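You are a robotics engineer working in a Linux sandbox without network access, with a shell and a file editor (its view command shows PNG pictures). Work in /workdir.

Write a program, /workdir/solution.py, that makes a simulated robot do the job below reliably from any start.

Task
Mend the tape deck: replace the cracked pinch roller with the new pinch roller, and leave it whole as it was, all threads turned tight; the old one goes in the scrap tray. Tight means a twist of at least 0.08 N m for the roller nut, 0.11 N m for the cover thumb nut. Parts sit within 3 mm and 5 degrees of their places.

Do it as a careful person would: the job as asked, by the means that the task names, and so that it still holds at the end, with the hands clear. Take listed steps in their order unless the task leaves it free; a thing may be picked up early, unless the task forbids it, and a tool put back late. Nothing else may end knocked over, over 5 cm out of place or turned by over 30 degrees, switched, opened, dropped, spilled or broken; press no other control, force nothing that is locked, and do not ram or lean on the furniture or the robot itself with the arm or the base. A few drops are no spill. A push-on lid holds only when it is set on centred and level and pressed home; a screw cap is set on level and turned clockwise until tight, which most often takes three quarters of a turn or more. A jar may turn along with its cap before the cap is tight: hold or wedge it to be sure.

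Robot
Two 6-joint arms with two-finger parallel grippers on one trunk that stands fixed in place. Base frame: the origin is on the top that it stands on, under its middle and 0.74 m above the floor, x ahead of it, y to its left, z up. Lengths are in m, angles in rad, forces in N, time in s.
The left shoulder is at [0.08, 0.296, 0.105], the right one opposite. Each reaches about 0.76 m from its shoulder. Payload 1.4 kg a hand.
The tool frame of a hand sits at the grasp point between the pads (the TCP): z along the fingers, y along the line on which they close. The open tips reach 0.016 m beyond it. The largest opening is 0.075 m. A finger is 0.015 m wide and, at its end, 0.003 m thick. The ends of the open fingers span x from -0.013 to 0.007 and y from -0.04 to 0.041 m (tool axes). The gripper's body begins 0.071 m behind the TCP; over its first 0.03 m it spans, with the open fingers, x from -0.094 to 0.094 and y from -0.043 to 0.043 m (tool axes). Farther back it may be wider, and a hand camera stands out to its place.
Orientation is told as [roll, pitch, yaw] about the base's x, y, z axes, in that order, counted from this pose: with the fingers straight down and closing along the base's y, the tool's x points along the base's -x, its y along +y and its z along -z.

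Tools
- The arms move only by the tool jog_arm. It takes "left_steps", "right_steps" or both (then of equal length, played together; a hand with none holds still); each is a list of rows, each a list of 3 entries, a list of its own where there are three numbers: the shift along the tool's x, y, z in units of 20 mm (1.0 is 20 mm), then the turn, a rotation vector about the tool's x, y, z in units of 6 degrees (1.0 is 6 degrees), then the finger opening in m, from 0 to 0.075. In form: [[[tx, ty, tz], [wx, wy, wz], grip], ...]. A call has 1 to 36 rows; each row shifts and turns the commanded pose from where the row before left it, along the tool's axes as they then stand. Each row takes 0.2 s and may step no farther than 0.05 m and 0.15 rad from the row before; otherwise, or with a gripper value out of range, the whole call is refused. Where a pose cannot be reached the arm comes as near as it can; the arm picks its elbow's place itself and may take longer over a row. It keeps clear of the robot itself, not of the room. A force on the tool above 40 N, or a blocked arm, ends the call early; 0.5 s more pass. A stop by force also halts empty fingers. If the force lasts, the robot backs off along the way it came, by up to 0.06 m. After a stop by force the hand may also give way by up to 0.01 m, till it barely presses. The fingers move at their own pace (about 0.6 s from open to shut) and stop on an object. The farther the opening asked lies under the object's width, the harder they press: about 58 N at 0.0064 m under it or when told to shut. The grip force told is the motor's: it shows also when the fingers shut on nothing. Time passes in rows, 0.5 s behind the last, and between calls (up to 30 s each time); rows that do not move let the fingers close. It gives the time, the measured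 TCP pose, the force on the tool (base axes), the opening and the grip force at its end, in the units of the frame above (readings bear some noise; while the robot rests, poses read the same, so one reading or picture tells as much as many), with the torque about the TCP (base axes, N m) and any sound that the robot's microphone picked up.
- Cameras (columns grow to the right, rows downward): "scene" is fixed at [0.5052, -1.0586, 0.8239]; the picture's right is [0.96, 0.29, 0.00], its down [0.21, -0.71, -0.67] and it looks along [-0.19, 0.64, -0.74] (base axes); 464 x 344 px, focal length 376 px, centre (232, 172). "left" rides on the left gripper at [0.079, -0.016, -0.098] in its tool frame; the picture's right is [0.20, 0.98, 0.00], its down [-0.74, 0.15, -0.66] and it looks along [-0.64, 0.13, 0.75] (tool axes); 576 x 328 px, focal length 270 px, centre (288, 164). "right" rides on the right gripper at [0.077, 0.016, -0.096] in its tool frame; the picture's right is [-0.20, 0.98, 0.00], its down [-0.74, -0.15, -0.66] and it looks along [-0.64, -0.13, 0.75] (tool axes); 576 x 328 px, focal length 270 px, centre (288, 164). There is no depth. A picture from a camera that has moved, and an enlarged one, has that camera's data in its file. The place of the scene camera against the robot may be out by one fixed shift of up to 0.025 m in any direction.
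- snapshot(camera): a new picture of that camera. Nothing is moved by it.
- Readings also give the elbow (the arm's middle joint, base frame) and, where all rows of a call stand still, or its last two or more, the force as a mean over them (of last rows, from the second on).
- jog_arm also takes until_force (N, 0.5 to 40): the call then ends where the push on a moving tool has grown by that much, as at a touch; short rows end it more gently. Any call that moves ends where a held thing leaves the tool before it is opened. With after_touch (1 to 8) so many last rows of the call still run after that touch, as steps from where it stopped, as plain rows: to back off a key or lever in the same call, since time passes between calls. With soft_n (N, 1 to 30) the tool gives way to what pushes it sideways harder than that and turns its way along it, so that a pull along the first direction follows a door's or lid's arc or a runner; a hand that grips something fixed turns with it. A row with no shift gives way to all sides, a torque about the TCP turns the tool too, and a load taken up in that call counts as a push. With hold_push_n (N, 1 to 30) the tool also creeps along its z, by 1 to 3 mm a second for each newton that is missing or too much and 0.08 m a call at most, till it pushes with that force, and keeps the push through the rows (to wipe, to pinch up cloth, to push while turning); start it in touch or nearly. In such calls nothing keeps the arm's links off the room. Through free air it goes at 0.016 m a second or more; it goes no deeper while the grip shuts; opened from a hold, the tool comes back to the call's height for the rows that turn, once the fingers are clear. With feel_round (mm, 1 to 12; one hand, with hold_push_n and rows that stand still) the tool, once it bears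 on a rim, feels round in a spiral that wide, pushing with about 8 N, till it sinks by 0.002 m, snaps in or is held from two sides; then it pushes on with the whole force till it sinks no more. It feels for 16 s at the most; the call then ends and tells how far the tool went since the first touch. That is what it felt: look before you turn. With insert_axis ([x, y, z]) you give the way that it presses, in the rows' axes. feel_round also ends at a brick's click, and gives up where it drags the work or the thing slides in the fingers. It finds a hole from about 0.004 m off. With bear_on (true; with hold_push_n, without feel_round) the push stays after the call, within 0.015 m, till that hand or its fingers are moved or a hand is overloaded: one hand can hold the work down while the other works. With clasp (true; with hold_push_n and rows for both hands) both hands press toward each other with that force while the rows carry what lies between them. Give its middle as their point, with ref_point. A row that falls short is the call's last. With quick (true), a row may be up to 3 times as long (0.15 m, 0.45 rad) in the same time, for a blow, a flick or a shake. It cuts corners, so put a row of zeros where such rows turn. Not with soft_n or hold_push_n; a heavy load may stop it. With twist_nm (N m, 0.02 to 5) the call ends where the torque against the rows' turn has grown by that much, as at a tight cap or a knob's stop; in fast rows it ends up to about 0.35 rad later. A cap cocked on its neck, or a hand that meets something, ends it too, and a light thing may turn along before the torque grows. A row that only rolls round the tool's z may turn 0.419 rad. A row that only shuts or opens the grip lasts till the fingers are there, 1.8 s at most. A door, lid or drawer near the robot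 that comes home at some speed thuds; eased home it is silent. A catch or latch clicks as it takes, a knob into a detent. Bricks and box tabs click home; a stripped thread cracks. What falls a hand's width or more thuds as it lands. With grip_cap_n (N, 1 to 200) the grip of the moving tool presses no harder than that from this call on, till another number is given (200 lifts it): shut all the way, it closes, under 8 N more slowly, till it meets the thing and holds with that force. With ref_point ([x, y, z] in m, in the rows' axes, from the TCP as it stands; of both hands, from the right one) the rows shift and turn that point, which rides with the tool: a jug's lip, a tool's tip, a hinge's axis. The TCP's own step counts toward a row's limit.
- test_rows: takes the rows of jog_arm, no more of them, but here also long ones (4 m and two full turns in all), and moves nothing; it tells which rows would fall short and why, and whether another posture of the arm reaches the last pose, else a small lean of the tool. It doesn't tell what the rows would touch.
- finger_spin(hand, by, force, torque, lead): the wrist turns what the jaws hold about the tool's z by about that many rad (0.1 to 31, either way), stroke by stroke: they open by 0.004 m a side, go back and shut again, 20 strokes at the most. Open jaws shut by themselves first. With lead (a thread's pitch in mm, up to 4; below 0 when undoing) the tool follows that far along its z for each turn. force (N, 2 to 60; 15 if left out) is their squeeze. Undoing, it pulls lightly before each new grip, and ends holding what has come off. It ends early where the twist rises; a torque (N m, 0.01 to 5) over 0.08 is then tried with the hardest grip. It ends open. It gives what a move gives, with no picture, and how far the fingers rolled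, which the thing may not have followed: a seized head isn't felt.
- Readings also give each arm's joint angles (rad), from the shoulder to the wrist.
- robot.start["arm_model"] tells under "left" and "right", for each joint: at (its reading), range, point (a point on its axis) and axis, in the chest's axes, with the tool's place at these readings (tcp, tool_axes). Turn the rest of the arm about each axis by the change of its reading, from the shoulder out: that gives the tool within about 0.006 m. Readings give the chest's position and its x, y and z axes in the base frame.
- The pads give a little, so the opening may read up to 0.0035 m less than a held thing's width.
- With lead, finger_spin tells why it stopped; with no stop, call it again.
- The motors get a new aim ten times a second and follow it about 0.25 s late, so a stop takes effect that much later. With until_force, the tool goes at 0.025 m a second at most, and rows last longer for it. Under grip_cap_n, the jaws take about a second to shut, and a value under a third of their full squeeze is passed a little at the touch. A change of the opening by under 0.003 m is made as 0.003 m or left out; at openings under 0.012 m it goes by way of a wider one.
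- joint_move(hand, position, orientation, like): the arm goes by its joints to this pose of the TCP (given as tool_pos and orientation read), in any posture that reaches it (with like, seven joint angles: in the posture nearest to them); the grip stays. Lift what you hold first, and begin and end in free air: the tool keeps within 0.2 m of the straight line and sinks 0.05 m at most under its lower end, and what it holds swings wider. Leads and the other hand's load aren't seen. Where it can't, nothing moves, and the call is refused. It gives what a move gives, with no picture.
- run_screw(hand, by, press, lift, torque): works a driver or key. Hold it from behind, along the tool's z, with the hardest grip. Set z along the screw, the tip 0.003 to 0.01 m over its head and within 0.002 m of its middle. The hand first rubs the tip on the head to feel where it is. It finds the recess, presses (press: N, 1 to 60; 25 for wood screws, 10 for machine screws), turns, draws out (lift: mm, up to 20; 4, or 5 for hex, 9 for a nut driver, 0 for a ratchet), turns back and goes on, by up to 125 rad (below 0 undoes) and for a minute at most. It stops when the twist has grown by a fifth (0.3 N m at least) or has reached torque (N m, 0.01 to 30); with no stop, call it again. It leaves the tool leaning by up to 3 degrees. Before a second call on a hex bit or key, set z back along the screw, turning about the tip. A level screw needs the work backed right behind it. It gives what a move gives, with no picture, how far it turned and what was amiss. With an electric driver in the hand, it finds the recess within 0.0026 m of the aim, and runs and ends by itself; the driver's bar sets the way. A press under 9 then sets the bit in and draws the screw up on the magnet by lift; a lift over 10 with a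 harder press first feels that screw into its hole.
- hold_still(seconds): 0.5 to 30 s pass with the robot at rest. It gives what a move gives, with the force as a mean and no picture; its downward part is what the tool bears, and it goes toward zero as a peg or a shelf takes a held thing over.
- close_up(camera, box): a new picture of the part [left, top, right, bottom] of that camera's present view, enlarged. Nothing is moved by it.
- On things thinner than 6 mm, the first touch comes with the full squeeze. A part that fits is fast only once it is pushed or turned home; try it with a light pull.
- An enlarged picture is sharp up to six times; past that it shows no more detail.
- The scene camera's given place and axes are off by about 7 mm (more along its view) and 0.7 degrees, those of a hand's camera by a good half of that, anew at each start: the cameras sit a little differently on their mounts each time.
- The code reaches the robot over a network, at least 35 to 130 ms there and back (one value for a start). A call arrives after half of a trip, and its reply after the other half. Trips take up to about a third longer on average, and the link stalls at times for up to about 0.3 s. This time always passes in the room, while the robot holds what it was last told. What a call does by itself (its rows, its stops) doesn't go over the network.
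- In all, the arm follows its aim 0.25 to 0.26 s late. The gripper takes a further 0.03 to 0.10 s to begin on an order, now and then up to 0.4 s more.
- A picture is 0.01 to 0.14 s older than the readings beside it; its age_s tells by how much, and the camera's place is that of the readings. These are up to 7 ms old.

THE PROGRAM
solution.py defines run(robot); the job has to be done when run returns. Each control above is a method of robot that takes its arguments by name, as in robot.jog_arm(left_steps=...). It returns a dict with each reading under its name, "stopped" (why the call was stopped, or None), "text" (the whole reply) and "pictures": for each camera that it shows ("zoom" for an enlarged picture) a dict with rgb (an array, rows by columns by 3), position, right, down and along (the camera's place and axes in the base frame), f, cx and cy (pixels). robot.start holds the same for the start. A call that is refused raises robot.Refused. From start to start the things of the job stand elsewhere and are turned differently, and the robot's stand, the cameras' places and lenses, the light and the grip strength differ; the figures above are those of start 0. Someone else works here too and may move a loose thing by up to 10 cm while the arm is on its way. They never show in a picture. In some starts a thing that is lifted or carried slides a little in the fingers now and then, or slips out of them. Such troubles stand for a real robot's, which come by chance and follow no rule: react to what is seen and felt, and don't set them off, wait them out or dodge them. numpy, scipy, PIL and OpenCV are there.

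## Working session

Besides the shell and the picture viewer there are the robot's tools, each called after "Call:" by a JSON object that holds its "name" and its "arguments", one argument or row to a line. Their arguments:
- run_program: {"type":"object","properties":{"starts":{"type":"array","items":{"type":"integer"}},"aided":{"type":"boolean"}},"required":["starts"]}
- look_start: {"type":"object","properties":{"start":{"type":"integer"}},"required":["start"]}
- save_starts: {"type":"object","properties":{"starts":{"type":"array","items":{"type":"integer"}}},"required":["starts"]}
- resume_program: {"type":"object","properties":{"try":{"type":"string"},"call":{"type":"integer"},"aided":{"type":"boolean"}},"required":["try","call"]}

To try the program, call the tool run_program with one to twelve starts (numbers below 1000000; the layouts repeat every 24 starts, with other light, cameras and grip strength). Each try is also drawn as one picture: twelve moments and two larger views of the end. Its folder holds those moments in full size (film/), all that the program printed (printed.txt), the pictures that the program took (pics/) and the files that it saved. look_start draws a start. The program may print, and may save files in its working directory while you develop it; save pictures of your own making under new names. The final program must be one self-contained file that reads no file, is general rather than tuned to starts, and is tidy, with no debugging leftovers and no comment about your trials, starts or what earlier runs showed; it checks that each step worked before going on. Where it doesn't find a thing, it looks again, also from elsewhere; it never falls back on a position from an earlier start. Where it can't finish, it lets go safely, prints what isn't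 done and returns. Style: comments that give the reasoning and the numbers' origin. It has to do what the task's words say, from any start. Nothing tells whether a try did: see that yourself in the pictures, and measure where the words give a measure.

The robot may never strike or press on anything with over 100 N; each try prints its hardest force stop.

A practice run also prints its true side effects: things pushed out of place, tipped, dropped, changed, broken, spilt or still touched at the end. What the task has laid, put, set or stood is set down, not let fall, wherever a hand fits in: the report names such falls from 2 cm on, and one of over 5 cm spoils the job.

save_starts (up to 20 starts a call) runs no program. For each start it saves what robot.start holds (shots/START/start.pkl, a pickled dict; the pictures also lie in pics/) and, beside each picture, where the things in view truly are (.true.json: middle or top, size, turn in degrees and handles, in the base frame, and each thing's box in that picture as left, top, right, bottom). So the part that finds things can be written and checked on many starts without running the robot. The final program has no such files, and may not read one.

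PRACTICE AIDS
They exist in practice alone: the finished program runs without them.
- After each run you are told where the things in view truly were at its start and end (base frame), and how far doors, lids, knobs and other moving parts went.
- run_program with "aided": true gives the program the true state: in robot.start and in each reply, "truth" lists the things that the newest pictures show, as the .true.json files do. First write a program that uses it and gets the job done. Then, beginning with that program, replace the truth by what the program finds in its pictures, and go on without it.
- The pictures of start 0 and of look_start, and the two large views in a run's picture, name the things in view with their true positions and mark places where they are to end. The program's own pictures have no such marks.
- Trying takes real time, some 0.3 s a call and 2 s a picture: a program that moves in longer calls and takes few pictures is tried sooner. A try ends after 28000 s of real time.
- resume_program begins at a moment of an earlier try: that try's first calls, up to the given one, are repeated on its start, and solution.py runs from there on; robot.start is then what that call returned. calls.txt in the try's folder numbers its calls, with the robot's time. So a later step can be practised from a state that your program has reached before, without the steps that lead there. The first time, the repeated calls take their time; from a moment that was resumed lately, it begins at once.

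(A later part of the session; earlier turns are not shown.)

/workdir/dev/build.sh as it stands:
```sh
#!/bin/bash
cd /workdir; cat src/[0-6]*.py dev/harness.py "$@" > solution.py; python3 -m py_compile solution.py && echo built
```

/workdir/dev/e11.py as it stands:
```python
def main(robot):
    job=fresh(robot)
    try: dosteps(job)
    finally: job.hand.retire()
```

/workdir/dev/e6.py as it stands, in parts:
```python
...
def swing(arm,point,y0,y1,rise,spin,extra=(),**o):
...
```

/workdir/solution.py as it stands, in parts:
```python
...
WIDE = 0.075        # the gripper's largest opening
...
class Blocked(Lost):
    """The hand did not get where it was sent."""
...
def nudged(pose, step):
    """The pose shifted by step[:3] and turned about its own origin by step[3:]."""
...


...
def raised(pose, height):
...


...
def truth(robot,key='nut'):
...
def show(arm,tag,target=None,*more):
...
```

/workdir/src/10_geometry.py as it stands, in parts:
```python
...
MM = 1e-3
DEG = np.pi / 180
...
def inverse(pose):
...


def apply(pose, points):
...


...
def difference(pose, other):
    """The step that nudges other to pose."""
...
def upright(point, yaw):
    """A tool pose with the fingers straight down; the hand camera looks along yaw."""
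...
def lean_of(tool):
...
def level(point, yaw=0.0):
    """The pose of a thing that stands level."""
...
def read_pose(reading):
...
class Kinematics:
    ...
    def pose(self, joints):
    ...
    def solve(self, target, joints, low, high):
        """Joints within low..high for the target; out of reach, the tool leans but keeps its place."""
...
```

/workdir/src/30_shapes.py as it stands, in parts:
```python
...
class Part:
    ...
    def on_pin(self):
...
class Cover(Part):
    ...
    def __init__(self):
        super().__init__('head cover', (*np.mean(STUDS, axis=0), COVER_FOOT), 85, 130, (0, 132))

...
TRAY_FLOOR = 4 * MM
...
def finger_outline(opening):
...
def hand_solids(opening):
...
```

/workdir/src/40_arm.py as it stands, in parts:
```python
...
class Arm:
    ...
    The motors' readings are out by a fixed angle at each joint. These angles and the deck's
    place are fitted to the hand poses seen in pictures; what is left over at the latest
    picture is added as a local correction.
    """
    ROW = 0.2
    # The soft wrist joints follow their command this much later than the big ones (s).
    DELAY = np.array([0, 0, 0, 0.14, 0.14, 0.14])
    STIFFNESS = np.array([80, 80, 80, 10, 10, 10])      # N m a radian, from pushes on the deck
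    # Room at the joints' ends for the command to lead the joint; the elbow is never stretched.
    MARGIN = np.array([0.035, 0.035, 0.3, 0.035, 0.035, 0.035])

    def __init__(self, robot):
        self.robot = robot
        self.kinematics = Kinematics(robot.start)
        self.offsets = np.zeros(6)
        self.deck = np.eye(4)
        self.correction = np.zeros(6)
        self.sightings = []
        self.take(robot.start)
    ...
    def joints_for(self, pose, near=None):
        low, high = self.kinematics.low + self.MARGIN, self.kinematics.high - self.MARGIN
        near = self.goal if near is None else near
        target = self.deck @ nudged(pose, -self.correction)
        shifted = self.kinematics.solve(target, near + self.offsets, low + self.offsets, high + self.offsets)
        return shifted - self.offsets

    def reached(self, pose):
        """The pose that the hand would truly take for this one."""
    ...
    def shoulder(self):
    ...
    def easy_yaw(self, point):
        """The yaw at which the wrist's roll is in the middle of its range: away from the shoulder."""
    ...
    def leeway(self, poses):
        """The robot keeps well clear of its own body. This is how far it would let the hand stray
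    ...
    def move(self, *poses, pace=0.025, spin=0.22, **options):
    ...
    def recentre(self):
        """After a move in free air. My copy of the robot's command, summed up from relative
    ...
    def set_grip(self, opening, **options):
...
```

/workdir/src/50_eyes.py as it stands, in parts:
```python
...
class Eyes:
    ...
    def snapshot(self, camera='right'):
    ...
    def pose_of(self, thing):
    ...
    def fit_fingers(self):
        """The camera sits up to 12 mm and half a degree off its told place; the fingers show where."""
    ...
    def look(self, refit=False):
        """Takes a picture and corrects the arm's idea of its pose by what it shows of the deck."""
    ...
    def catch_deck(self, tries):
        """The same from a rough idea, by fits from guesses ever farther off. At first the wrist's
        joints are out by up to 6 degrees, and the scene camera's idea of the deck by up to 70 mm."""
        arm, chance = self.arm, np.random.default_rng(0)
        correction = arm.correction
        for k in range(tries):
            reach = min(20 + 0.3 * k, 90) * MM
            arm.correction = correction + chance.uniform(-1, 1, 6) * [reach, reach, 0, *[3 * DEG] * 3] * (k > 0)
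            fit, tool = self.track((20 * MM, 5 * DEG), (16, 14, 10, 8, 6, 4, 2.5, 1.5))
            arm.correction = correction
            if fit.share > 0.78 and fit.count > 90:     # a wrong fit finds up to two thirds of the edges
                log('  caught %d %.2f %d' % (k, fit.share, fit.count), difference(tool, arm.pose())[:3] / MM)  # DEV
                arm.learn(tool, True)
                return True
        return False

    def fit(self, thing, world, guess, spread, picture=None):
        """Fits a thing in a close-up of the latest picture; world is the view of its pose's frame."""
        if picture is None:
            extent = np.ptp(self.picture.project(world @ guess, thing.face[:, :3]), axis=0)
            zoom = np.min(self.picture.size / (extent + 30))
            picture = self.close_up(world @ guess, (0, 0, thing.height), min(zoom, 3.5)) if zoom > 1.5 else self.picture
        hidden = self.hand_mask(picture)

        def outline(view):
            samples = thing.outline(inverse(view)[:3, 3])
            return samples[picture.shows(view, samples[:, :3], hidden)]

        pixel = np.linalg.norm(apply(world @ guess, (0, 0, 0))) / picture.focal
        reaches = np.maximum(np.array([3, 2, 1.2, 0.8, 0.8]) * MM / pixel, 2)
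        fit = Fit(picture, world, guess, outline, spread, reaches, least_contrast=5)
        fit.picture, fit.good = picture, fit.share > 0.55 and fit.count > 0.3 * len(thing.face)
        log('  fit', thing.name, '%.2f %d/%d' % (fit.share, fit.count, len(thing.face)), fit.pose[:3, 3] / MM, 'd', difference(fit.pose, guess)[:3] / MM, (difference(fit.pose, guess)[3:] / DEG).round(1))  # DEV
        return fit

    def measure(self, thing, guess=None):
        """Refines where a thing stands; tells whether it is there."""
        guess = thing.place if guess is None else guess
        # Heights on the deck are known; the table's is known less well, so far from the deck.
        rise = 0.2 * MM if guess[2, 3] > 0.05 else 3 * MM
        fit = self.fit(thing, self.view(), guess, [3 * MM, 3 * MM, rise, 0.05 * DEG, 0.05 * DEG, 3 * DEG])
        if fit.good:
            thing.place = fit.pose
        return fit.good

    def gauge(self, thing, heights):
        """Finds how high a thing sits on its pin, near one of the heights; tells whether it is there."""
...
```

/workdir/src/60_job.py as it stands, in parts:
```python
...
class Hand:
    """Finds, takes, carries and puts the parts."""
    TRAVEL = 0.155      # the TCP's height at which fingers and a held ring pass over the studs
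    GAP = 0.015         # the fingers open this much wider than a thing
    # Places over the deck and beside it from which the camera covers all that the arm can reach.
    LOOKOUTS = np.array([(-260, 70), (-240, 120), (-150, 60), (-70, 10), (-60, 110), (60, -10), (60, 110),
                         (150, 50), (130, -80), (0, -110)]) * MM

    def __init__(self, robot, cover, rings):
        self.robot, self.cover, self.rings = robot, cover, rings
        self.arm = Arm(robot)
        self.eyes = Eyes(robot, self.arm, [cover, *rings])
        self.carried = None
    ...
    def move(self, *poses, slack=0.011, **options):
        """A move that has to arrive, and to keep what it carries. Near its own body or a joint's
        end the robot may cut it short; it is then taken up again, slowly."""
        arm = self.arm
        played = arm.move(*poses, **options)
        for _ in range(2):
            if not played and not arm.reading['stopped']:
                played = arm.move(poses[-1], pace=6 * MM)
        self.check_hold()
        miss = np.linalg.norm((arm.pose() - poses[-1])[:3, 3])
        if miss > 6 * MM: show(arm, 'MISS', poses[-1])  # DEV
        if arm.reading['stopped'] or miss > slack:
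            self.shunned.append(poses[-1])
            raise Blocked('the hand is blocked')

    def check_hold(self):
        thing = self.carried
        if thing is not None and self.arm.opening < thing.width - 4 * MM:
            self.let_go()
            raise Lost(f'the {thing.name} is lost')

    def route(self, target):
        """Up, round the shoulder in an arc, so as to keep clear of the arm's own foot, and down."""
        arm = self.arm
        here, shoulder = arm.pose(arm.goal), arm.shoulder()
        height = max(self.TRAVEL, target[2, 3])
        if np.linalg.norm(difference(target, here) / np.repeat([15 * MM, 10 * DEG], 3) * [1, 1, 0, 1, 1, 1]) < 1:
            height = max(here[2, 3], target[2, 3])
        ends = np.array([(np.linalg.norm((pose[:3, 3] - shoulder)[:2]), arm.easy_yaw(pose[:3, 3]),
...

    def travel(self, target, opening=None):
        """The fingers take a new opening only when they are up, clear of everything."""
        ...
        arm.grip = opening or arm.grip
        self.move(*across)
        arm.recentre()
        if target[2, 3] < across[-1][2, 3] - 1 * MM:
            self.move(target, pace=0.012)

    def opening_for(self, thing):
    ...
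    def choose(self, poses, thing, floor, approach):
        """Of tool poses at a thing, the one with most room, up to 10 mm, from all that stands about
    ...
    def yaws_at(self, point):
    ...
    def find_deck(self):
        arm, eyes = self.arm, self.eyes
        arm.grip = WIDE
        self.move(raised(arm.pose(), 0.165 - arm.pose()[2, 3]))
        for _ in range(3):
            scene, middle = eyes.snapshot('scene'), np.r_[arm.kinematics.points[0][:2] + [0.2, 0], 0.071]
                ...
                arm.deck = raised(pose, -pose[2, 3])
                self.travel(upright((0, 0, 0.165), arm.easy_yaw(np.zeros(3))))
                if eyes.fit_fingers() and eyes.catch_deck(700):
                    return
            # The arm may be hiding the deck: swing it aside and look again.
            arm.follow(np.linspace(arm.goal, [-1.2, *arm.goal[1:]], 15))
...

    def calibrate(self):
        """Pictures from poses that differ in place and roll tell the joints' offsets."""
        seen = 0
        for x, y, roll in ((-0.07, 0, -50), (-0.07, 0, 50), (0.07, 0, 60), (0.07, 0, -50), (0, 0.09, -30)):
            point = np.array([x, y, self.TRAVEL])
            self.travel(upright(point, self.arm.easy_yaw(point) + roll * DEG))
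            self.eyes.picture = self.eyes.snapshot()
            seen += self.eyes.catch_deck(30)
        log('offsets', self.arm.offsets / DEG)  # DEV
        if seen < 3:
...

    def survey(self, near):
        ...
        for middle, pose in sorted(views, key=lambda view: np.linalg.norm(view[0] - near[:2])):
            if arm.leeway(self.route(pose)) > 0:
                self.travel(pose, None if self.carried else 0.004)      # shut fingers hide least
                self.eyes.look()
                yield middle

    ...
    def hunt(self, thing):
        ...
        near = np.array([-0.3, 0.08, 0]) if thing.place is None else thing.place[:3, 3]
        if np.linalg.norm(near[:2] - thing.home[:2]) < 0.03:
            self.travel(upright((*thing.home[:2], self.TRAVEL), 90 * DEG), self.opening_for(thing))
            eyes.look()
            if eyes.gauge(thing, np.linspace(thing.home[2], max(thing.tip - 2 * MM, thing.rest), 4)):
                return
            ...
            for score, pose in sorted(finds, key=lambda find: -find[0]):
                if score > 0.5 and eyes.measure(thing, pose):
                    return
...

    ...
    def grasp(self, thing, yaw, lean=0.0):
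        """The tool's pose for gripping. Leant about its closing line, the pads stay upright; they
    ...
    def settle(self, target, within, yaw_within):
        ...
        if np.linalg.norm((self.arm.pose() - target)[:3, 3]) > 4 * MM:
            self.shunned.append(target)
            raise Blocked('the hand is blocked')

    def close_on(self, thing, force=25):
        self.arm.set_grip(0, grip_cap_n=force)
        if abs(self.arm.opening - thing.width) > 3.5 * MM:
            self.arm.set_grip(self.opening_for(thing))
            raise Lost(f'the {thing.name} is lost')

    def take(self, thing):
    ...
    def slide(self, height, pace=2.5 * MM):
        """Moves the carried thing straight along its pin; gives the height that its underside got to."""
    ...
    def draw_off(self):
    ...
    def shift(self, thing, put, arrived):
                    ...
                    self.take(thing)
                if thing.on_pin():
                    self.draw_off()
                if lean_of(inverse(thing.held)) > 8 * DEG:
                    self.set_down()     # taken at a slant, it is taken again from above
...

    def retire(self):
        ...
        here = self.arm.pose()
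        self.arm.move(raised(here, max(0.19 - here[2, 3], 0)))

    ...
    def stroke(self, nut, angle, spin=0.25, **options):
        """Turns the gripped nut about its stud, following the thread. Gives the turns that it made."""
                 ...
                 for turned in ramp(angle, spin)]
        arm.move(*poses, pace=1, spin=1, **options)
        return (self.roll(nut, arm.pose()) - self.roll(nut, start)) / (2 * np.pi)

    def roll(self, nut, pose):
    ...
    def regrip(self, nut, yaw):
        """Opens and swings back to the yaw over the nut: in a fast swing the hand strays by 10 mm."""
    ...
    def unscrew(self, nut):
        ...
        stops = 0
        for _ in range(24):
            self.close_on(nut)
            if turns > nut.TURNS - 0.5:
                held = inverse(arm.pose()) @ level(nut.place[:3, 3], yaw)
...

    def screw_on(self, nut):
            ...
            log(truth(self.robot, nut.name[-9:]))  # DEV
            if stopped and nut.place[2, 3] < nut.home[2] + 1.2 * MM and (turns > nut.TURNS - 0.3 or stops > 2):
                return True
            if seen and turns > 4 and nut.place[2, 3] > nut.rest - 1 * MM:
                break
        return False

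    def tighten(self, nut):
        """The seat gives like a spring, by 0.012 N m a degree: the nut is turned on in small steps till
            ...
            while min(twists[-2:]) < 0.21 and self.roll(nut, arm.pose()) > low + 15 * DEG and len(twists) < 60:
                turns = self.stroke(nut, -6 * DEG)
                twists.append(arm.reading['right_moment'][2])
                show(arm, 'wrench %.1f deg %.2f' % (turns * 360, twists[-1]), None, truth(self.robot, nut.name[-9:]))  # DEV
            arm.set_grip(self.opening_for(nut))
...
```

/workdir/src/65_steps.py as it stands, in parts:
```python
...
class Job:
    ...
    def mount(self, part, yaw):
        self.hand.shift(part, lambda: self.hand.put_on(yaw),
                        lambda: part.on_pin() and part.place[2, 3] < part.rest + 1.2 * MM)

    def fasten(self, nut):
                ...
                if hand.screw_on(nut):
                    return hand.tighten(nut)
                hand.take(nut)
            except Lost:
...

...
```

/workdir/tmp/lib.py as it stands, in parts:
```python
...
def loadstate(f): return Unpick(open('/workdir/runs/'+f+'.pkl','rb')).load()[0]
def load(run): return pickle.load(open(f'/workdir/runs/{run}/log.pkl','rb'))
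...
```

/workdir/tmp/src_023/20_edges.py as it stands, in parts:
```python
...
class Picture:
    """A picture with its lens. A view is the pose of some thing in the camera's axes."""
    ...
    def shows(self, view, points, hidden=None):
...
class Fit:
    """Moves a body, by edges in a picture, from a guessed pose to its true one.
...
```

```bash
cd /workdir && cat > tmp/t21.py <<'EOF'
exec(open('/workdir/tmp/lib.py').read())
job=loadstate('023_start3/s6');arm=job.hand.arm;hand=job.hand
K=arm.kinematics;print(arm.offsets/DEG,K.low,K.high)
sh=arm.shoulder()
for j2max,q4min in ((1.1,0.8),(1.15,0.8),(1.05,0.8),(2,0.8)):
  print('J2max',j2max,'q4min',q4min)
  for r in (480,520,560,600,620,660):
    pt=np.r_[sh[:2]+r*MM*np.array([np.cos(20*DEG),np.sin(20*DEG)]),0.025]
    out=[]
    for roll in (-110,-70,0,70,110):
        low,high=K.low+.035,K.high-.035;high[1]=min(j2max,high[1]);low[2]=q4min
        tg=arm.deck@upright(pt,20*DEG+roll*DEG)
        q=K.solve(arm.deck@upright(pt,20*DEG+roll*DEG/2),arm.goal+arm.offsets,low,high);q=K.solve(tg,q,low,high)
        P=inverse(arm.deck)@K.pose(q)
        out.append('%4d: lean %2.0f err %.0f q %s'%(roll,lean_of(P)/DEG,np.linalg.norm(P[:3,3]-pt)*1e3,q[1:4].round(2)))
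    print(r,' | '.join(out))
EOF
python3 tmp/t21.py
```

```text
[-0.01 -0.   -0.16 -0.73 -0.29  2.18] [-2.58 -1.54  0.03 -1.54  0.03 -2.06] [3.02 2.06 3.05 1.54 3.11 2.06]
J2max 1.1 q4min 0.8
480 -110: lean  0 err 0 q [0.83 1.05 1.26] |  -70: lean  2 err 0 q [0.97 0.8  1.34] |    0: lean  8 err 0 q [0.96 0.8  1.23] |   70: lean  2 err 0 q [0.97 0.8  1.34] |  110: lean  0 err 0 q [0.83 1.05 1.26]
520 -110: lean  4 err 0 q [0.97 0.8  1.3 ] |  -70: lean 11 err 0 q [0.97 0.8  1.18] |    0: lean 18 err 0 q [0.97 0.8  1.07] |   70: lean 11 err 0 q [0.97 0.8  1.18] |  110: lean  4 err 0 q [0.97 0.8  1.3 ]
560 -110: lean 13 err 0 q [0.99 0.8  1.13] |  -70: lean 20 err 0 q [0.99 0.8  1.01] |    0: lean 27 err 0 q [0.98 0.8  0.9 ] |   70: lean 20 err 0 q [0.99 0.8  1.01] |  110: lean 13 err 0 q [0.99 0.8  1.13]
600 -110: lean 21 err 0 q [1.02 0.8  0.95] |  -70: lean 28 err 0 q [1.02 0.8  0.83] |    0: lean 36 err 0 q [1.01 0.8  0.71] |   70: lean 28 err 0 q [1.02 0.8  0.83] |  110: lean 21 err 0 q [1.02 0.8  0.95]
620 -110: lean 26 err 0 q [1.04 0.8  0.85] |  -70: lean 33 err 0 q [1.04 0.8  0.73] |    0: lean 40 err 0 q [1.03 0.8  0.61] |   70: lean 33 err 0 q [1.04 0.8  0.73] |  110: lean 26 err 0 q [1.04 0.8  0.85]
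660 -110: lean 36 err 0 q [1.08 0.8  0.64] |  -70: lean 42 err 0 q [1.08 0.8  0.52] |    0: lean 50 err 0 q [1.08 0.8  0.39] |   70: lean 42 err 0 q [1.08 0.8  0.52] |  110: lean 36 err 0 q [1.08 0.8  0.64]
J2max 1.15 q4min 0.8
480 -110: lean  0 err 0 q [0.83 1.05 1.26] |  -70: lean  2 err 0 q [0.97 0.8  1.34] |    0: lean  8 err 0 q [0.96 0.8  1.23] |   70: lean  2 err 0 q [0.97 0.8  1.34] |  110: lean  0 err 0 q [0.83 1.05 1.26]
520 -110: lean  4 err 0 q [0.97 0.8  1.3 ] |  -70: lean 11 err 0 q [0.97 0.8  1.18] |    0: lean 18 err 0 q [0.97 0.8  1.07] |   70: lean 11 err 0 q [0.97 0.8  1.18] |  110: lean  4 err 0 q [0.97 0.8  1.3 ]
560 -110: lean 13 err 0 q [0.99 0.8  1.13] |  -70: lean 20 err 0 q [0.99 0.8  1.01] |    0: lean 27 err 0 q [0.98 0.8  0.9 ] |   70: lean 20 err 0 q [0.99 0.8  1.01] |  110: lean 13 err 0 q [0.99 0.8  1.13]
600 -110: lean 21 err 0 q [1.02 0.8  0.95] |  -70: lean 28 err 0 q [1.02 0.8  0.83] |    0: lean 36 err 0 q [1.01 0.8  0.71] |   70: lean 28 err 0 q [1.02 0.8  0.83] |  110: lean 21 err 0 q [1.02 0.8  0.95]
620 -110: lean 26 err 0 q [1.04 0.8  0.85] |  -70: lean 33 err 0 q [1.04 0.8  0.73] |    0: lean 40 err 0 q [1.03 0.8  0.61] |   70: lean 33 err 0 q [1.04 0.8  0.73] |  110: lean 26 err 0 q [1.04 0.8  0.85]
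660 -110: lean 36 err 0 q [1.08 0.8  0.64] |  -70: lean 42 err 0 q [1.08 0.8  0.52] |    0: lean 50 err 0 q [1.08 0.8  0.39] |   70: lean 42 err 0 q [1.08 0.8  0.52] |  110: lean 36 err 0 q [1.08 0.8  0.64]
J2max 1.05 q4min 0.8
480 -110: lean  0 err 0 q [0.83 1.05 1.26] |  -70: lean  2 err 0 q [0.97 0.8  1.34] |    0: lean  8 err 0 q [0.96 0.8  1.23] |   70: lean  2 err 0 q [0.97 0.8  1.34] |  110: lean  0 err 0 q [0.83 1.05 1.26]
520 -110: lean  4 err 0 q [0.97 0.8  1.3 ] |  -70: lean 11 err 0 q [0.97 0.8  1.18] |    0: lean 18 err 0 q [0.97 0.8  1.07] |   70: lean 11 err 0 q [0.97 0.8  1.18] |  110: lean  4 err 0 q [0.97 0.8  1.3 ]
560 -110: lean 13 err 0 q [0.99 0.8  1.13] |  -70: lean 20 err 0 q [0.99 0.8  1.01] |    0: lean 27 err 0 q [0.98 0.8  0.9 ] |   70: lean 20 err 0 q [0.99 0.8  1.01] |  110: lean 13 err 0 q [0.99 0.8  1.13]
600 -110: lean 21 err 0 q [1.02 0.8  0.95] |  -70: lean 28 err 0 q [1.02 0.8  0.83] |    0: lean 36 err 0 q [1.01 0.8  0.71] |   70: lean 28 err 0 q [1.02 0.8  0.83] |  110: lean 21 err 0 q [1.02 0.8  0.95]
620 -110: lean 26 err 0 q [1.04 0.8  0.85] |  -70: lean 33 err 0 q [1.04 0.8  0.73] |    0: lean 40 err 0 q [1.03 0.8  0.61] |   70: lean 33 err 0 q [1.04 0.8  0.73] |  110: lean 26 err 0 q [1.04 0.8  0.85]
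660 -110: lean 37 err 0 q [1.05 0.87 0.57] |  -70: lean 44 err 1 q [1.05 0.86 0.48] |    0: lean 51 err 3 q [1.05 0.86 0.35] |   70: lean 44 err 2 q [1.05 0.86 0.49] |  110: lean 37 err 0 q [1.05 0.87 0.57]
J2max 2 q4min 0.8
480 -110: lean  0 err 0 q [0.83 1.05 1.26] |  -70: lean  2 err 0 q [0.97 0.8  1.34] |    0: lean  8 err 0 q [0.96 0.8  1.23] |   70: lean  2 err 0 q [0.97 0.8  1.34] |  110: lean  0 err 0 q [0.83 1.05 1.26]
520 -110: lean  4 err 0 q [0.97 0.8  1.3 ] |  -70: lean 11 err 0 q [0.97 0.8  1.18] |    0: lean 18 err 0 q [0.97 0.8  1.07] |   70: lean 11 err 0 q [0.97 0.8  1.18] |  110: lean  4 err 0 q [0.97 0.8  1.3 ]
560 -110: lean 13 err 0 q [0.99 0.8  1.13] |  -70: lean 20 err 0 q [0.99 0.8  1.01] |    0: lean 27 err 0 q [0.98 0.8  0.9 ] |   70: lean 20 err 0 q [0.99 0.8  1.01] |  110: lean 13 err 0 q [0.99 0.8  1.13]
600 -110: lean 21 err 0 q [1.02 0.8  0.95] |  -70: lean 28 err 0 q [1.02 0.8  0.83] |    0: lean 36 err 0 q [1.01 0.8  0.71] |   70: lean 28 err 0 q [1.02 0.8  0.83] |  110: lean 21 err 0 q [1.02 0.8  0.95]
620 -110: lean 26 err 0 q [1.04 0.8  0.85] |  -70: lean 33 err 0 q [1.04 0.8  0.73] |    0: lean 40 err 0 q [1.03 0.8  0.61] |   70: lean 33 err 0 q [1.04 0.8  0.73] |  110: lean 26 err 0 q [1.04 0.8  0.85]
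660 -110: lean 36 err 0 q [1.08 0.8  0.64] |  -70: lean 42 err 0 q [1.08 0.8  0.52] |    0: lean 50 err 0 q [1.08 0.8  0.39] |   70: lean 42 err 0 q [1.08 0.8  0.52] |  110: lean 36 err 0 q [1.08 0.8  0.64]
```

```bash
cd /workdir && cat > tmp/t22.py <<'EOF'
exec(open('/workdir/tmp/lib.py').read())
job=loadstate('023_start3/s3');arm=job.hand.arm;hand=job.hand
K=arm.kinematics;print(arm.offsets/DEG)
cover=job.cover
for off in (-6,-3,0,1.5,5):
  print('J5 offset',off)
  for z in (130,152,160,170,180):
    out=[]
    for (x,y,yaw) in ((0,0,0),(0,45,0),(0,45,30),(0,132,90),(-70,0,35),(70,0,20),(-70,0,125)):
        low,high=K.low+.035,K.high-.035;high[3]=min(high[3]+off*DEG,K.high[3]-.01);low[2]=.8
        pt=np.array([x,y,z])*MM
        q=K.solve(arm.deck@upright(pt,yaw*DEG),arm.goal+arm.offsets,low,high)
        P=inverse(arm.deck)@K.pose(q)
        held=inverse(upright(pt,yaw*DEG))@level(pt-[0,0,.022],yaw*DEG)
        lo=apply(P@held,cover.solid)[:,2].min()
        out.append('lean %4.1f low %3.0f'%(lean_of(P)/DEG,lo*1e3))
    print(z,' | '.join(out))
EOF
python3 tmp/t22.py; grep -h offsets runs/02[35]_start*/trace.txt
```

```text
[-0.   -0.31 -0.09 -0.49 -0.27  2.28]
J5 offset -6
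130 lean  0.0 low 108 | lean  0.0 low 108 | lean  0.0 low 108 | lean  0.6 low 107 | lean  0.0 low 108 | lean  0.1 low 108 | lean  0.0 low 108
152 lean  2.0 low 127 | lean  2.4 low 126 | lean  2.6 low 126 | lean  4.7 low 123 | lean  3.1 low 125 | lean  4.5 low 123 | lean  5.4 low 127
160 lean  4.0 low 132 | lean  4.2 low 132 | lean  4.5 low 131 | lean  6.3 low 129 | lean  5.6 low 130 | lean  6.1 low 129 | lean  7.8 low 134
170 lean  6.4 low 138 | lean  6.5 low 138 | lean  6.8 low 138 | lean  8.2 low 136 | lean  8.6 low 135 | lean  8.1 low 136 | lean 10.7 low 142
180 lean  8.9 low 144 | lean  8.8 low 145 | lean  9.1 low 144 | lean 10.1 low 144 | lean 11.6 low 141 | lean 10.2 low 143 | lean 13.5 low 150
J5 offset -3
130 lean  0.0 low 108 | lean  0.0 low 108 | lean  0.0 low 108 | lean  0.0 low 108 | lean  0.0 low 108 | lean  0.0 low 108 | lean  0.0 low 108
152 lean  0.0 low 130 | lean  0.0 low 130 | lean  0.0 low 130 | lean  2.4 low 127 | lean  0.0 low 130 | lean  2.0 low 127 | lean  1.3 low 129
160 lean  0.7 low 137 | lean  1.2 low 136 | lean  1.5 low 136 | lean  3.9 low 132 | lean  1.4 low 136 | lean  3.6 low 133 | lean  3.7 low 136
170 lean  3.2 low 143 | lean  3.6 low 143 | lean  3.9 low 142 | lean  5.9 low 140 | lean  4.5 low 141 | lean  5.6 low 140 | lean  6.6 low 144
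180 lean  5.7 low 149 | lean  5.9 low 149 | lean  6.2 low 149 | lean  7.8 low 147 | lean  7.6 low 147 | lean  7.7 low 147 | lean  9.5 low 152
J5 offset 0
130 lean  0.0 low 108 | lean  0.0 low 108 | lean  0.0 low 108 | lean  0.0 low 108 | lean  0.0 low 108 | lean  0.0 low 108 | lean  0.0 low 108
152 lean  0.0 low 130 | lean  0.0 low 130 | lean  0.0 low 130 | lean  0.0 low 130 | lean  0.0 low 130 | lean  0.0 low 130 | lean  0.0 low 130
160 lean  0.0 low 138 | lean  0.0 low 138 | lean  0.0 low 138 | lean  1.6 low 136 | lean  0.0 low 138 | lean  1.1 low 136 | lean  0.0 low 138
170 lean  0.0 low 148 | lean  0.6 low 147 | lean  0.9 low 147 | lean  3.5 low 143 | lean  0.3 low 148 | lean  3.2 low 143 | lean  2.6 low 147
180 lean  2.5 low 154 | lean  2.9 low 154 | lean  3.3 low 153 | lean  5.5 low 150 | lean  3.4 low 153 | lean  5.2 low 150 | lean  5.5 low 155
J5 offset 1.5
130 lean  0.0 low 108 | lean  0.0 low 108 | lean  0.0 low 108 | lean  0.0 low 108 | lean  0.0 low 108 | lean  0.0 low 108 | lean  0.0 low 108
152 lean  0.0 low 130 | lean  0.0 low 130 | lean  0.0 low 130 | lean  0.0 low 130 | lean  0.0 low 130 | lean  0.0 low 130 | lean  0.0 low 130
160 lean  0.0 low 138 | lean  0.0 low 138 | lean  0.0 low 138 | lean  0.5 low 137 | lean  0.0 low 138 | lean  0.0 low 138 | lean  0.0 low 138
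170 lean  0.0 low 148 | lean  0.0 low 148 | lean  0.0 low 148 | lean  2.4 low 145 | lean  0.0 low 148 | lean  2.0 low 145 | lean  0.6 low 148
180 lean  1.0 low 156 | lean  1.5 low 156 | lean  1.9 low 155 | lean  4.4 low 152 | lean  1.5 low 156 | lean  4.1 low 152 | lean  3.6 low 156
J5 offset 5
130 lean  0.0 low 108 | lean  0.0 low 108 | lean  0.0 low 108 | lean  0.0 low 108 | lean  0.0 low 108 | lean  0.0 low 108 | lean  0.0 low 108
152 lean  0.0 low 130 | lean  0.0 low 130 | lean  0.0 low 130 | lean  0.0 low 130 | lean  0.0 low 130 | lean  0.0 low 130 | lean  0.0 low 130
160 lean  0.0 low 138 | lean  0.0 low 138 | lean  0.0 low 138 | lean  0.5 low 137 | lean  0.0 low 138 | lean  0.0 low 138 | lean  0.0 low 138
170 lean  0.0 low 148 | lean  0.0 low 148 | lean  0.0 low 148 | lean  2.4 low 145 | lean  0.0 low 148 | lean  2.0 low 145 | lean  0.6 low 148
180 lean  1.0 low 156 | lean  1.5 low 156 | lean  1.9 low 155 | lean  4.4 low 152 | lean  1.5 low 156 | lean  4.1 low 152 | lean  3.6 low 156
[15 22s] offsets [ 0.  -0.1  0.   1.4 -0.6  1.5]
[15 23s] offsets [ 0.  -0.1 -0.1 -3.2 -1.8 -4.8]
[15 22s] offsets [-0.  -0.   0.   4.8  0.7 -1. ]
[15 22s] offsets [ 0.   0.3 -0.1 -2.4 -0.3 -3.3]
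[15 22s] offsets [-0.   0.   0.   0.5 -1.6  0.4]
[15 26s] offsets [ 0.  -0.1  0.1  4.4 -0.1 -0.3]
[15 23s] offsets [ 0.  -0.2 -0.   1.4  3.2  0.2]
[15 24s] offsets [ 0.  -0.1 -0.   1.2 -0.5 -0.7]
[15 22s] offsets [ 0.  -0.1 -0.  -0.8 -0.3  2.2]
[15 22s] offsets [-0.   0.  -0.1 -3.9  1.4 -0.2]
[15 20s] offsets [ 0.   0.1 -0.   1.3 -0.8  1.1]
[15 21s] offsets [ 0.  -0.3  0.   1.6  3.1  0.2]
[15 17s] offsets [ 0.   0.1 -0.1 -5.  -1.9  0.2]
[15 20s] offsets [-0.  -0.2  0.1  5.1 -0.7  2.7]
[15 20s] offsets [ 0.  -0.1  0.   4.9  0.8 -1.1]
[15 20s] offsets [ 0.   0.2  0.   4.1 -0.1 -0.4]
[15 21s] offsets [ 0.  -0.1  0.   1.3 -0.6 -0.7]
[15 21s] offsets [ 0.  -0.3 -0.1 -3.  -1.8 -4.9]
[15 20s] offsets [ 0.  -0.2  0.   0.8  0.5 -2.3]
[15 22s] offsets [-0.   0.  -0.  -1.4  0.8  3.3]
[15 20s] offsets [ 0.   0.  -0.1 -5.7 -0.8  0.2]
```

```bash
cd /workdir && grep -h fingers runs/02[35]_start*/trace.txt | head -40; cat > tmp/t23.py <<'EOF'
exec(open('/workdir/tmp/lib.py').read())
for run in sys.argv[1:]:
    L=load(run);st=L[0][2]
    tv0=inverse(Picture(st['pictures']['right']).camera)@read_pose(st)
    print(run)
    n=0
    for i,(nm,k,r) in enumerate(L[:30]):
        if nm=='snapshot' and k['camera']=='right' and r['state'][2]>0.07:
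            p=Picture(r['pictures']['right']);s=finger_outline(r['state'][2])
            f=Fit(p,np.eye(4),tv0,lambda view:s[p.shows(view,s[:,:3])],[6*MM]*3+[.25*DEG]*3,(16,10,6,4,2))
            print('  ',i,'%.2f'%f.share,f.pose[:3,3]*1e3,difference(f.pose,tv0)[3:]/DEG)
    print('   used',L[25][2]['state'][1][:3,3]*1e3,difference(L[25][2]['state'][1],tv0)[3:]/DEG)
EOF
python3 tmp/t23.py 025_start58 025_start49 025_start33 025_start26
```

```text
[5 6s] fingers 0.99 [  86.3   14.9 -105.4]
[5 6s] fingers 0.98 [ 82.9  16.8 -98.6]
[5 6s] fingers 0.95 [ 77.9  12.9 -94.6]
[5 6s] fingers 1.00 [ 79.6  16.9 -97.6]
[5 6s] fingers 0.96 [  80.1   19.3 -104.1]
[5 7s] fingers 0.94 [  86.4   11.9 -103.6]
    self.travel(pose, None if self.carried else 0.004)      # shut fingers hide least
[5 6s] fingers 1.00 [ 78.8  16.8 -95.9]
[5 6s] fingers 0.92 [ 74.6  12.1 -94.1]
[5 6s] fingers 0.93 [ 80.9  18.4 -98. ]
[5 6s] fingers 0.87 [ 74.1  16.5 -89.8]
[5 6s] fingers 1.00 [  82.3   15.8 -102.4]
[5 6s] fingers 1.00 [ 77.8  13.4 -97.8]
    self.travel(pose, None if self.carried else 0.004)      # shut fingers hide least
[5 5s] fingers 0.76 [  84.4   16.9 -106.4]
[5 5s] fingers 1.00 [ 79.8  13.3 -95.9]
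[5 6s] fingers 0.95 [  84.9   15.5 -106.6]
    self.travel(pose, None if self.carried else 0.004)      # shut fingers hide least
[5 6s] fingers 1.00 [ 81.4  17.8 -98.5]
    self.travel(pose, None if self.carried else 0.004)      # shut fingers hide least
[5 6s] fingers 1.00 [  77.1   16.7 -100.9]
[5 6s] fingers 0.84 [  84.4   15.7 -104. ]
[5 6s] fingers 1.00 [  84.1   20.2 -100.1]
[5 6s] fingers 0.63 [ 75.3  13.1 -88.6]
[10 15s] fingers 0.67 [ 75.3  13.1 -88.7]
[15 24s] fingers 0.63 [ 75.3  13.1 -88.7]
[5 6s] fingers 0.94 [ 83.1  11.2 -99.3]
[5 4s] fingers 0.87 [ 76.4  15.9 -96.2]
025_start58
   4 0.95 [  6.38  -0.87 129.66] [-0.45  0.   -0.2 ]
   7 0.88 [  6.35  -0.91 129.79] [-0.48 -0.02 -0.22]
   9 0.83 [  6.39  -0.96 129.73] [-0.4  -0.02 -0.17]
   11 0.84 [  6.37  -0.95 129.68] [-0.32  0.03 -0.18]
   13 0.98 [  6.37  -0.85 129.62] [-0.49  0.03 -0.21]
   15 0.40 [  4.26   0.05 122.8 ] [-0.36 -0.13 -0.17]
   used [  6.33  -0.93 129.75] [-0.59  0.15 -0.24]
025_start49
   4 0.85 [  1.63  -2.64 134.78] [-0.3  -0.11 -0.52]
   7 0.89 [  1.67  -2.5  134.49] [-0.37 -0.08 -0.47]
   9 0.84 [  1.65  -2.71 134.87] [-0.29 -0.15 -0.49]
   11 0.83 [  1.66  -2.63 134.65] [-0.23 -0.15 -0.46]
   13 0.97 [  1.68  -2.49 134.55] [-0.42 -0.14 -0.45]
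   15 0.65 [  1.67  -2.76 135.  ] [-0.25 -0.2  -0.47]
   used [  1.57  -2.7  134.86] [-0.37  0.03 -0.61]
025_start33
   4 0.94 [  3.25  -1.51 125.2 ] [-0.18 -0.03 -0.12]
   7 0.93 [  3.26  -1.51 125.19] [-0.2  -0.04 -0.1 ]
   9 0.89 [  3.24  -1.56 125.25] [-0.14 -0.03 -0.12]
   11 0.90 [  3.25  -1.62 125.3 ] [-0.07 -0.08 -0.1 ]
   13 0.96 [  3.2   -1.59 125.31] [-0.18  0.02 -0.16]
   15 0.68 [  3.26  -1.57 125.29] [-0.14 -0.05 -0.09]
   used [  3.23  -1.67 125.41] [-0.17 -0.01 -0.14]
025_start26
   4 1.00 [  2.19  -4.3  125.44] [-0.04 -0.14 -0.15]
   7 0.92 [  2.2   -4.26 125.37] [-0.07 -0.13 -0.13]
   9 0.81 [  2.18  -4.33 125.46] [-0.05 -0.14 -0.14]
   11 0.87 [  2.15  -4.36 125.49] [ 0.02 -0.1  -0.17]
   13 0.98 [  2.19  -4.31 125.45] [-0.06 -0.11 -0.14]
   15 0.74 [  2.18  -4.26 125.43] [-0.11 -0.11 -0.17]
   used [  2.22  -4.44 125.6 ] [ 0.02 -0.27 -0.09]
```

```bash
cd /workdir && cp -r src tmp/src_025 && python3 - <<'EOF'
import re
def sub(f,a,b,n=1):
    s=open(f).read();assert s.count(a)>=1,(f,a);assert n!=1 or s.count(a)==1,(f,a,s.count(a));open(f,'w').write(s.replace(a,b))
A='src/40_arm.py'
sub(A,"""    # Room at the joints' ends for the command to lead the joint; the elbow is never stretched.
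    MARGIN = np.array([0.035, 0.035, 0.3, 0.035, 0.035, 0.035])
""","""    MARGIN = 0.035          # room at a joint's end for the command to lead the joint
    # The elbow is straight at 0.25 rad. Kept bent, it also keeps the upper arm off the deck's studs.
    LEAST_BEND = 0.8
""")
sub(A,"""        low, high = self.kinematics.low + self.MARGIN, self.kinematics.high - self.MARGIN
        near = self.goal if near is None else near
        target = self.deck @ nudged(pose, -self.correction)
        shifted = self.kinematics.solve(target, near + self.offsets, low + self.offsets, high + self.offsets)
        return shifted - self.offsets
""","""        \"\"\"The joints' ranges hold both for their readings and for their true angles.\"\"\"
        low = self.kinematics.low + np.maximum(self.MARGIN + self.offsets, 0.01)
        high = self.kinematics.high - np.maximum(self.MARGIN - self.offsets, 0.01)
        low[2] = self.LEAST_BEND
        near = self.goal if near is None else near
        target = self.deck @ nudged(pose, -self.correction)
        return self.kinematics.solve(target, near + self.offsets, low, high) - self.offsets
""")
S='src/30_shapes.py'
sub(S,"COVER_FOOT), 85, 130, (0, 132))","COVER_FOOT), 85, 146, (0, 132))")
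E='src/50_eyes.py'
sub(E,"fit.picture, fit.good = picture, fit.share > 0.55 and fit.count > 0.3 * len(thing.face)",
"""# A wrong fit finds under a third of the edges; on a shiny nut a right one may find only half.
        fit.picture, fit.good = picture, fit.share > 0.45 and fit.count > 0.3 * len(thing.face)""")
sub(E,"""    def measure(self, thing, guess=None):""","""    def measure(self, thing, guess=None, least_share=0):""")
sub(E,"""        if fit.good:
            thing.place = fit.pose
        return fit.good

    def gauge""","""        good = fit.good and fit.share > least_share
        if good:
            thing.place = fit.pose
        return good

    def gauge""")
H='src/60_job.py'
sub(H,"""        if arm.reading['stopped'] or miss > slack:
            self.shunned.append(poses[-1])
            raise Blocked('the hand is blocked')
""","""        if arm.reading['stopped'] or miss > slack:
            self.give_way(poses[-1])

    def give_way(self, target):
        \"\"\"Stops pressing on what is in the way, rises a little, and shuns the target from now on.\"\"\"
        arm = self.arm
        self.shunned.append(target)
        arm.goal = arm.joints.copy()
        arm.move(raised(arm.pose(), np.clip(self.CEILING - arm.pose()[2, 3], 0, 0.015)), pace=5 * MM)
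        raise Blocked('the hand is blocked')
""")
sub(H,"""    GAP = 0.015 ""","""    CEILING = 0.19      # higher up, the wrist is at its end and the hand leans
    GAP = 0.015 """)
sub(H,"height = max(self.TRAVEL, target[2, 3])\n        if np","height = max(self.TRAVEL, here[2, 3], target[2, 3])\n        if np")
sub(H,"""        self.move(*across)
        arm.recentre()
        if target[2, 3] < across[-1][2, 3] - 1 * MM:
            self.move(target, pace=0.012)
""","""        # The long cover's ends would dip in a fast swing.
        self.move(*across, **({'pace': 0.015, 'spin': 0.13} if self.carried is self.cover else {}))
        arm.recentre()
        if target[2, 3] < across[-1][2, 3] - 1 * MM:
            self.move(target, pace=0.012)

    def visit(self, target, opening=None):
        \"\"\"Travels to a pose that can be done without; tells whether it got there.\"\"\"
        try:
            self.travel(target, opening)
        except Blocked:
            return False
        return True

    def station(self, x, y, roll, height=TRAVEL):
        point = np.array([x, y, height])
        return upright(point, self.arm.easy_yaw(point) + roll * DEG)
""")
sub(H,"""        arm, eyes = self.arm, self.eyes
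        arm.grip = WIDE
        self.move(raised(arm.pose(), 0.165 - arm.pose()[2, 3]))
""","""        \"\"\"Till the wrist's offsets are known, the hand stays 10 mm higher than it travels later.\"\"\"
        arm, eyes, height = self.arm, self.eyes, self.TRAVEL + 0.01
        arm.grip = WIDE
        arm.move(raised(arm.pose(), height - arm.pose()[2, 3]))
""")
sub(H,"""                self.travel(upright((0, 0, 0.165), arm.easy_yaw(np.zeros(3))))
                if eyes.fit_fingers() and eyes.catch_deck(700):
                    return
""","""                # Over something dark a fingertip does not show; it is then looked at from elsewhere.
                poses = [self.station(*station, height) for station in ((0, 0, 0), *self.STATIONS)]
                if (any(self.visit(pose) and eyes.fit_fingers() for pose in poses)
                        and self.visit(poses[0]) and eyes.catch_deck(700)):
                    return
""")
sub(H,"""        seen = 0
        for x, y, roll in ((-0.07, 0, -50), (-0.07, 0, 50), (0.07, 0, 60), (0.07, 0, -50), (0, 0.09, -30)):
            point = np.array([x, y, self.TRAVEL])
            self.travel(upright(point, self.arm.easy_yaw(point) + roll * DEG))
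            self.eyes.picture = self.eyes.snapshot()
            seen += self.eyes.catch_deck(30)
""","""        seen = sum(self.visit(self.station(*station)) and self.eyes.catch_deck(30) for station in self.STATIONS)
""")
sub(H,"""    # Places over the deck and beside it""","""    # Places over the deck, with the wrist's roll in degrees, from which its edges show well.
    STATIONS = ((-0.07, 0, -50), (-0.07, 0, 50), (0.07, 0, 60), (0.07, 0, -50), (0, 0.09, -30))
    # Places over the deck and beside it""")
sub(E,"""        correction = arm.correction
        for k in range(tries):""","""        self.picture, correction = self.snapshot(), arm.correction
        for k in range(tries):""")
sub(H,"""            if arm.leeway(self.route(pose)) > 0:
                self.travel(pose, None if self.carried else 0.004)      # shut fingers hide least
                self.eyes.look()
""","""            opening = None if self.carried else 0.004       # shut fingers hide least
            if arm.leeway(self.route(pose)) > 0 and self.visit(pose, opening):
                self.eyes.look()
""")
sub(H,"""        if np.linalg.norm(near[:2] - thing.home[:2]) < 0.03:
            self.travel(upright((*thing.home[:2], self.TRAVEL), 90 * DEG), self.opening_for(thing))
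            eyes.look()
""","""        over_pin = upright((*thing.home[:2], self.TRAVEL), 90 * DEG)
        if np.linalg.norm(near[:2] - thing.home[:2]) < 0.03 and self.visit(over_pin, self.opening_for(thing)):
            eyes.look()
""")
sub(H,"if score > 0.5 and eyes.measure(thing, pose):","if score > 0.5 and eyes.measure(thing, pose, least_share=0.55):")
sub(H,"""            self.shunned.append(target)
            raise Blocked('the hand is blocked')

    def close_on""","""            self.give_way(target)

    def close_on""")
sub(H,"""        self.arm.set_grip(0, grip_cap_n=force)
        if abs(""","""        self.arm.set_grip(0, grip_cap_n=force)
        self.check_grip(thing)

    def check_grip(self, thing):
        if abs(""")
sub(H,"""        thing = self.carried
        for _ in range(3):
            if self.slide(thing.clear, pace=(5 if thing is self.cover else 2.5) * MM) > thing.clear - 4 * MM:
                return
""","""        \"\"\"Lifts the carried thing off its pin, if it is on it.\"\"\"
        thing = self.carried
        for _ in range(4):
            point = self.eyes.pose_of(thing)[:3, 3]
            if np.linalg.norm(point[:2] - thing.home[:2]) > 6 * MM or point[2] > thing.clear - 4 * MM:
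                return
            self.slide(thing.clear, pace=(5 if thing is self.cover else 2.5) * MM)
""")
sub(H,"""                if thing.on_pin():
                    self.draw_off()
""","""                self.draw_off()
""")
sub(H,"max(0.19 - here[2, 3], 0)","max(self.CEILING - here[2, 3], 0)")
sub(H,"""        arm.move(*poses, pace=1, spin=1, **options)
        return""","""        arm.move(*poses, pace=1, spin=1, **options)
        self.check_grip(nut)
        return""")
sub(H,"""            self.close_on(nut)
            if turns > nut.TURNS - 0.5:""","""            self.close_on(nut, 55 if strokes < 2 else 25)       # a tight nut would slip in a light grip
            if turns > nut.TURNS - 0.5:""")
sub(H,"""        for _ in range(24):
            self.close_on(nut, 55""","""        for strokes in range(24):
            self.close_on(nut, 55""")
sub(H,"""thread takes harm. Tells whether it got to its seat, and neither jammed nor spun on top.\"\"\"""",
"""thread takes harm, and tightens it. Tells whether it did, or else jammed or spun on top.\"\"\"""")
sub(H,"""            if stopped and nut.place[2, 3] < nut.home[2] + 1.2 * MM and (turns > nut.TURNS - 0.3 or stops > 2):
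                return True
            if seen and turns > 4 and nut.place[2, 3] > nut.rest - 1 * MM:
                break
        return False
""","""            # The camera tells the height to 1.5 mm only: it is the twist that proves the seat.
            due = stopped and (turns > nut.TURNS - 0.3 or stops > 2) or turns > nut.TURNS + 1.2
            if due and nut.place[2, 3] < nut.home[2] + 2.5 * MM:
                if self.tighten(nut, low):
                    return True
                self.regrip(nut, high)
            elif seen and turns > 4 and nut.place[2, 3] > nut.rest - 1 * MM:
                break
        return False
""")
s=open(H).read();i=s.index('    def tighten(self, nut):')
s=s[:i]+'''    def tighten(self, nut, low):
        """The seat gives like a spring, by 0.012 N m a degree: the nut is turned on in small steps, down to
        the yaw low, till it bears twice the twist that is asked, in two readings, for they err by 0.07 N m."""
        arm, twists = self.arm, [0]
        self.regrip(nut, arm.easy_yaw(nut.home) + 50 * DEG)
        self.close_on(nut, 45)
        while min(twists[-2:]) < 0.21 and self.roll(nut, arm.pose()) > low + 15 * DEG and len(twists) < 30:
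            turns = self.stroke(nut, -6 * DEG)
            twists.append(arm.reading['right_moment'][2])
            show(arm, 'wrench %.1f deg %.2f' % (turns * 360, twists[-1]), None, truth(self.robot, nut.name[-9:]))  # DEV
        arm.set_grip(self.opening_for(nut))
        return min(twists[-2:]) >= 0.21
'''
s=s.replace("            turns = self.stroke(nut, -6 * DEG)\n","            self.stroke(nut, -6 * DEG)\n").replace("'wrench %.1f deg %.2f' % (turns * 360, twists[-1])","'wrench %.2f' % twists[-1]")
open(H,'w').write(s)
J='src/65_steps.py'
sub(J,"part.rest + 1.2 * MM","part.rest + 2.5 * MM")
sub(J,"""                    return hand.tighten(nut)
""","""                    return
""")
EOF
dev/build.sh dev/e11.py; python3 -m pyflakes solution.py 2>/dev/null | head
```

```text
built
```

```bash
cd /workdir && cat > tmp/t24.py <<'EOF'
exec(open('/workdir/tmp/lib.py').read())
import json
job=loadstate('023_start3/s6');arm=job.hand.arm;hand=job.hand;hand.shunned=[]
arm.leeway=lambda p:.008
r=job.old_roller;r.place=level(r.home);r.held=inverse(hand.grasp(r,90*DEG))@r.place;hand.carried=r;arm.opening=.031
for s in (0,1,3,5,7,9,13,19,20):
    T={t['name']:t for t in json.load(open(f'shots/{s}/pics/000_scene.true.json'))['things']}
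    c=T['head cover'];deck=level((*c['centre'][:2],0),c['yaw']*DEG)
    p=apply(inverse(deck),T['deck scrap']['top'])
    point = p - 0.01 * level((0, 0, 0), arm.easy_yaw(p))[:3, 0]
    ways = [arm.reached(upright(point + [0, 0, 0.025], yaw)) for yaw in hand.yaws_at(point)]
    lowest = np.vstack([apply(r.held, r.solid), *hand_solids(arm.opening)[1:]])
    ways = [raised(pose, TRAY_FLOOR - apply(pose, lowest)[:, 2].min()) for pose in ways]
    print(s,end=' ')
    pose = hand.choose(ways, r, 0, lambda pose: raised(pose, 0.05))
    path=arm.path([*hand.route(raised(pose,.05)),pose],.025,.22)
    print('     J2 max %.2f'%path[:,1].max(),path[-1],'miss',(arm.pose(path[-1])-pose)[:3,3]*1e3,'roller',apply(pose@r.held,(0,0,0))*1e3)
EOF
python3 tmp/t24.py
```

```text
0 chose room 10 lean 0 roll -110
     J2 max 0.96 [-0.82  0.96  0.83  1.36  1.57  1.79] miss [-0.  0. -0.] roller [275.69 -82.67   4.  ]
1 chose room 10 lean 0 roll -110
     J2 max 0.94 [-0.65  0.94  0.86  1.35  1.57  1.79] miss [-0. -0. -0.] roller [260.4    3.29   4.  ]
3 chose room 10 lean 13 roll -112
     J2 max 0.98 [-0.47  0.98  0.82  1.12  1.57  1.84] miss [-0. -0. -0.] roller [295.34 108.81   7.78]
5 chose room 10 lean 18 roll -112
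     J2 max 1.00 [-0.44  1.    0.81  1.02  1.57  1.86] miss [-0. -0. -0.] roller [313.58 130.13   9.21]
7 chose room 10 lean 20 roll -112
     J2 max 1.00 [-0.39  1.    0.81  0.99  1.57  1.87] miss [-0. -0. -0.] roller [307.05 161.23   9.64]
9 chose room 10 lean 20 roll 112
     J2 max 1.01 [-0.45  1.01  0.81  0.98  1.58 -1.95] miss [-0. -0. -0.] roller [353.27  48.03   9.71]
13 chose room 10 lean 3 roll 111
     J2 max 0.96 [-0.63  0.96  0.83  1.3   1.58 -1.89] miss [-0. -0. -0.] roller [290.85 -70.06   4.94]
19 chose room 10 lean 4 roll -111
     J2 max 0.96 [-0.59  0.96  0.83  1.29  1.57  1.81] miss [-0. -0. -0.] roller [274.49  35.62   5.18]
20 chose room 10 lean 26 roll 113
     J2 max 1.03 [-0.38  1.03  0.81  0.86  1.58 -1.97] miss [-0. -0. -0.] roller [364.74 103.6   11.27]
```

```bash
cd /workdir && dev/build.sh dev/e11.py
```

```text
built
```

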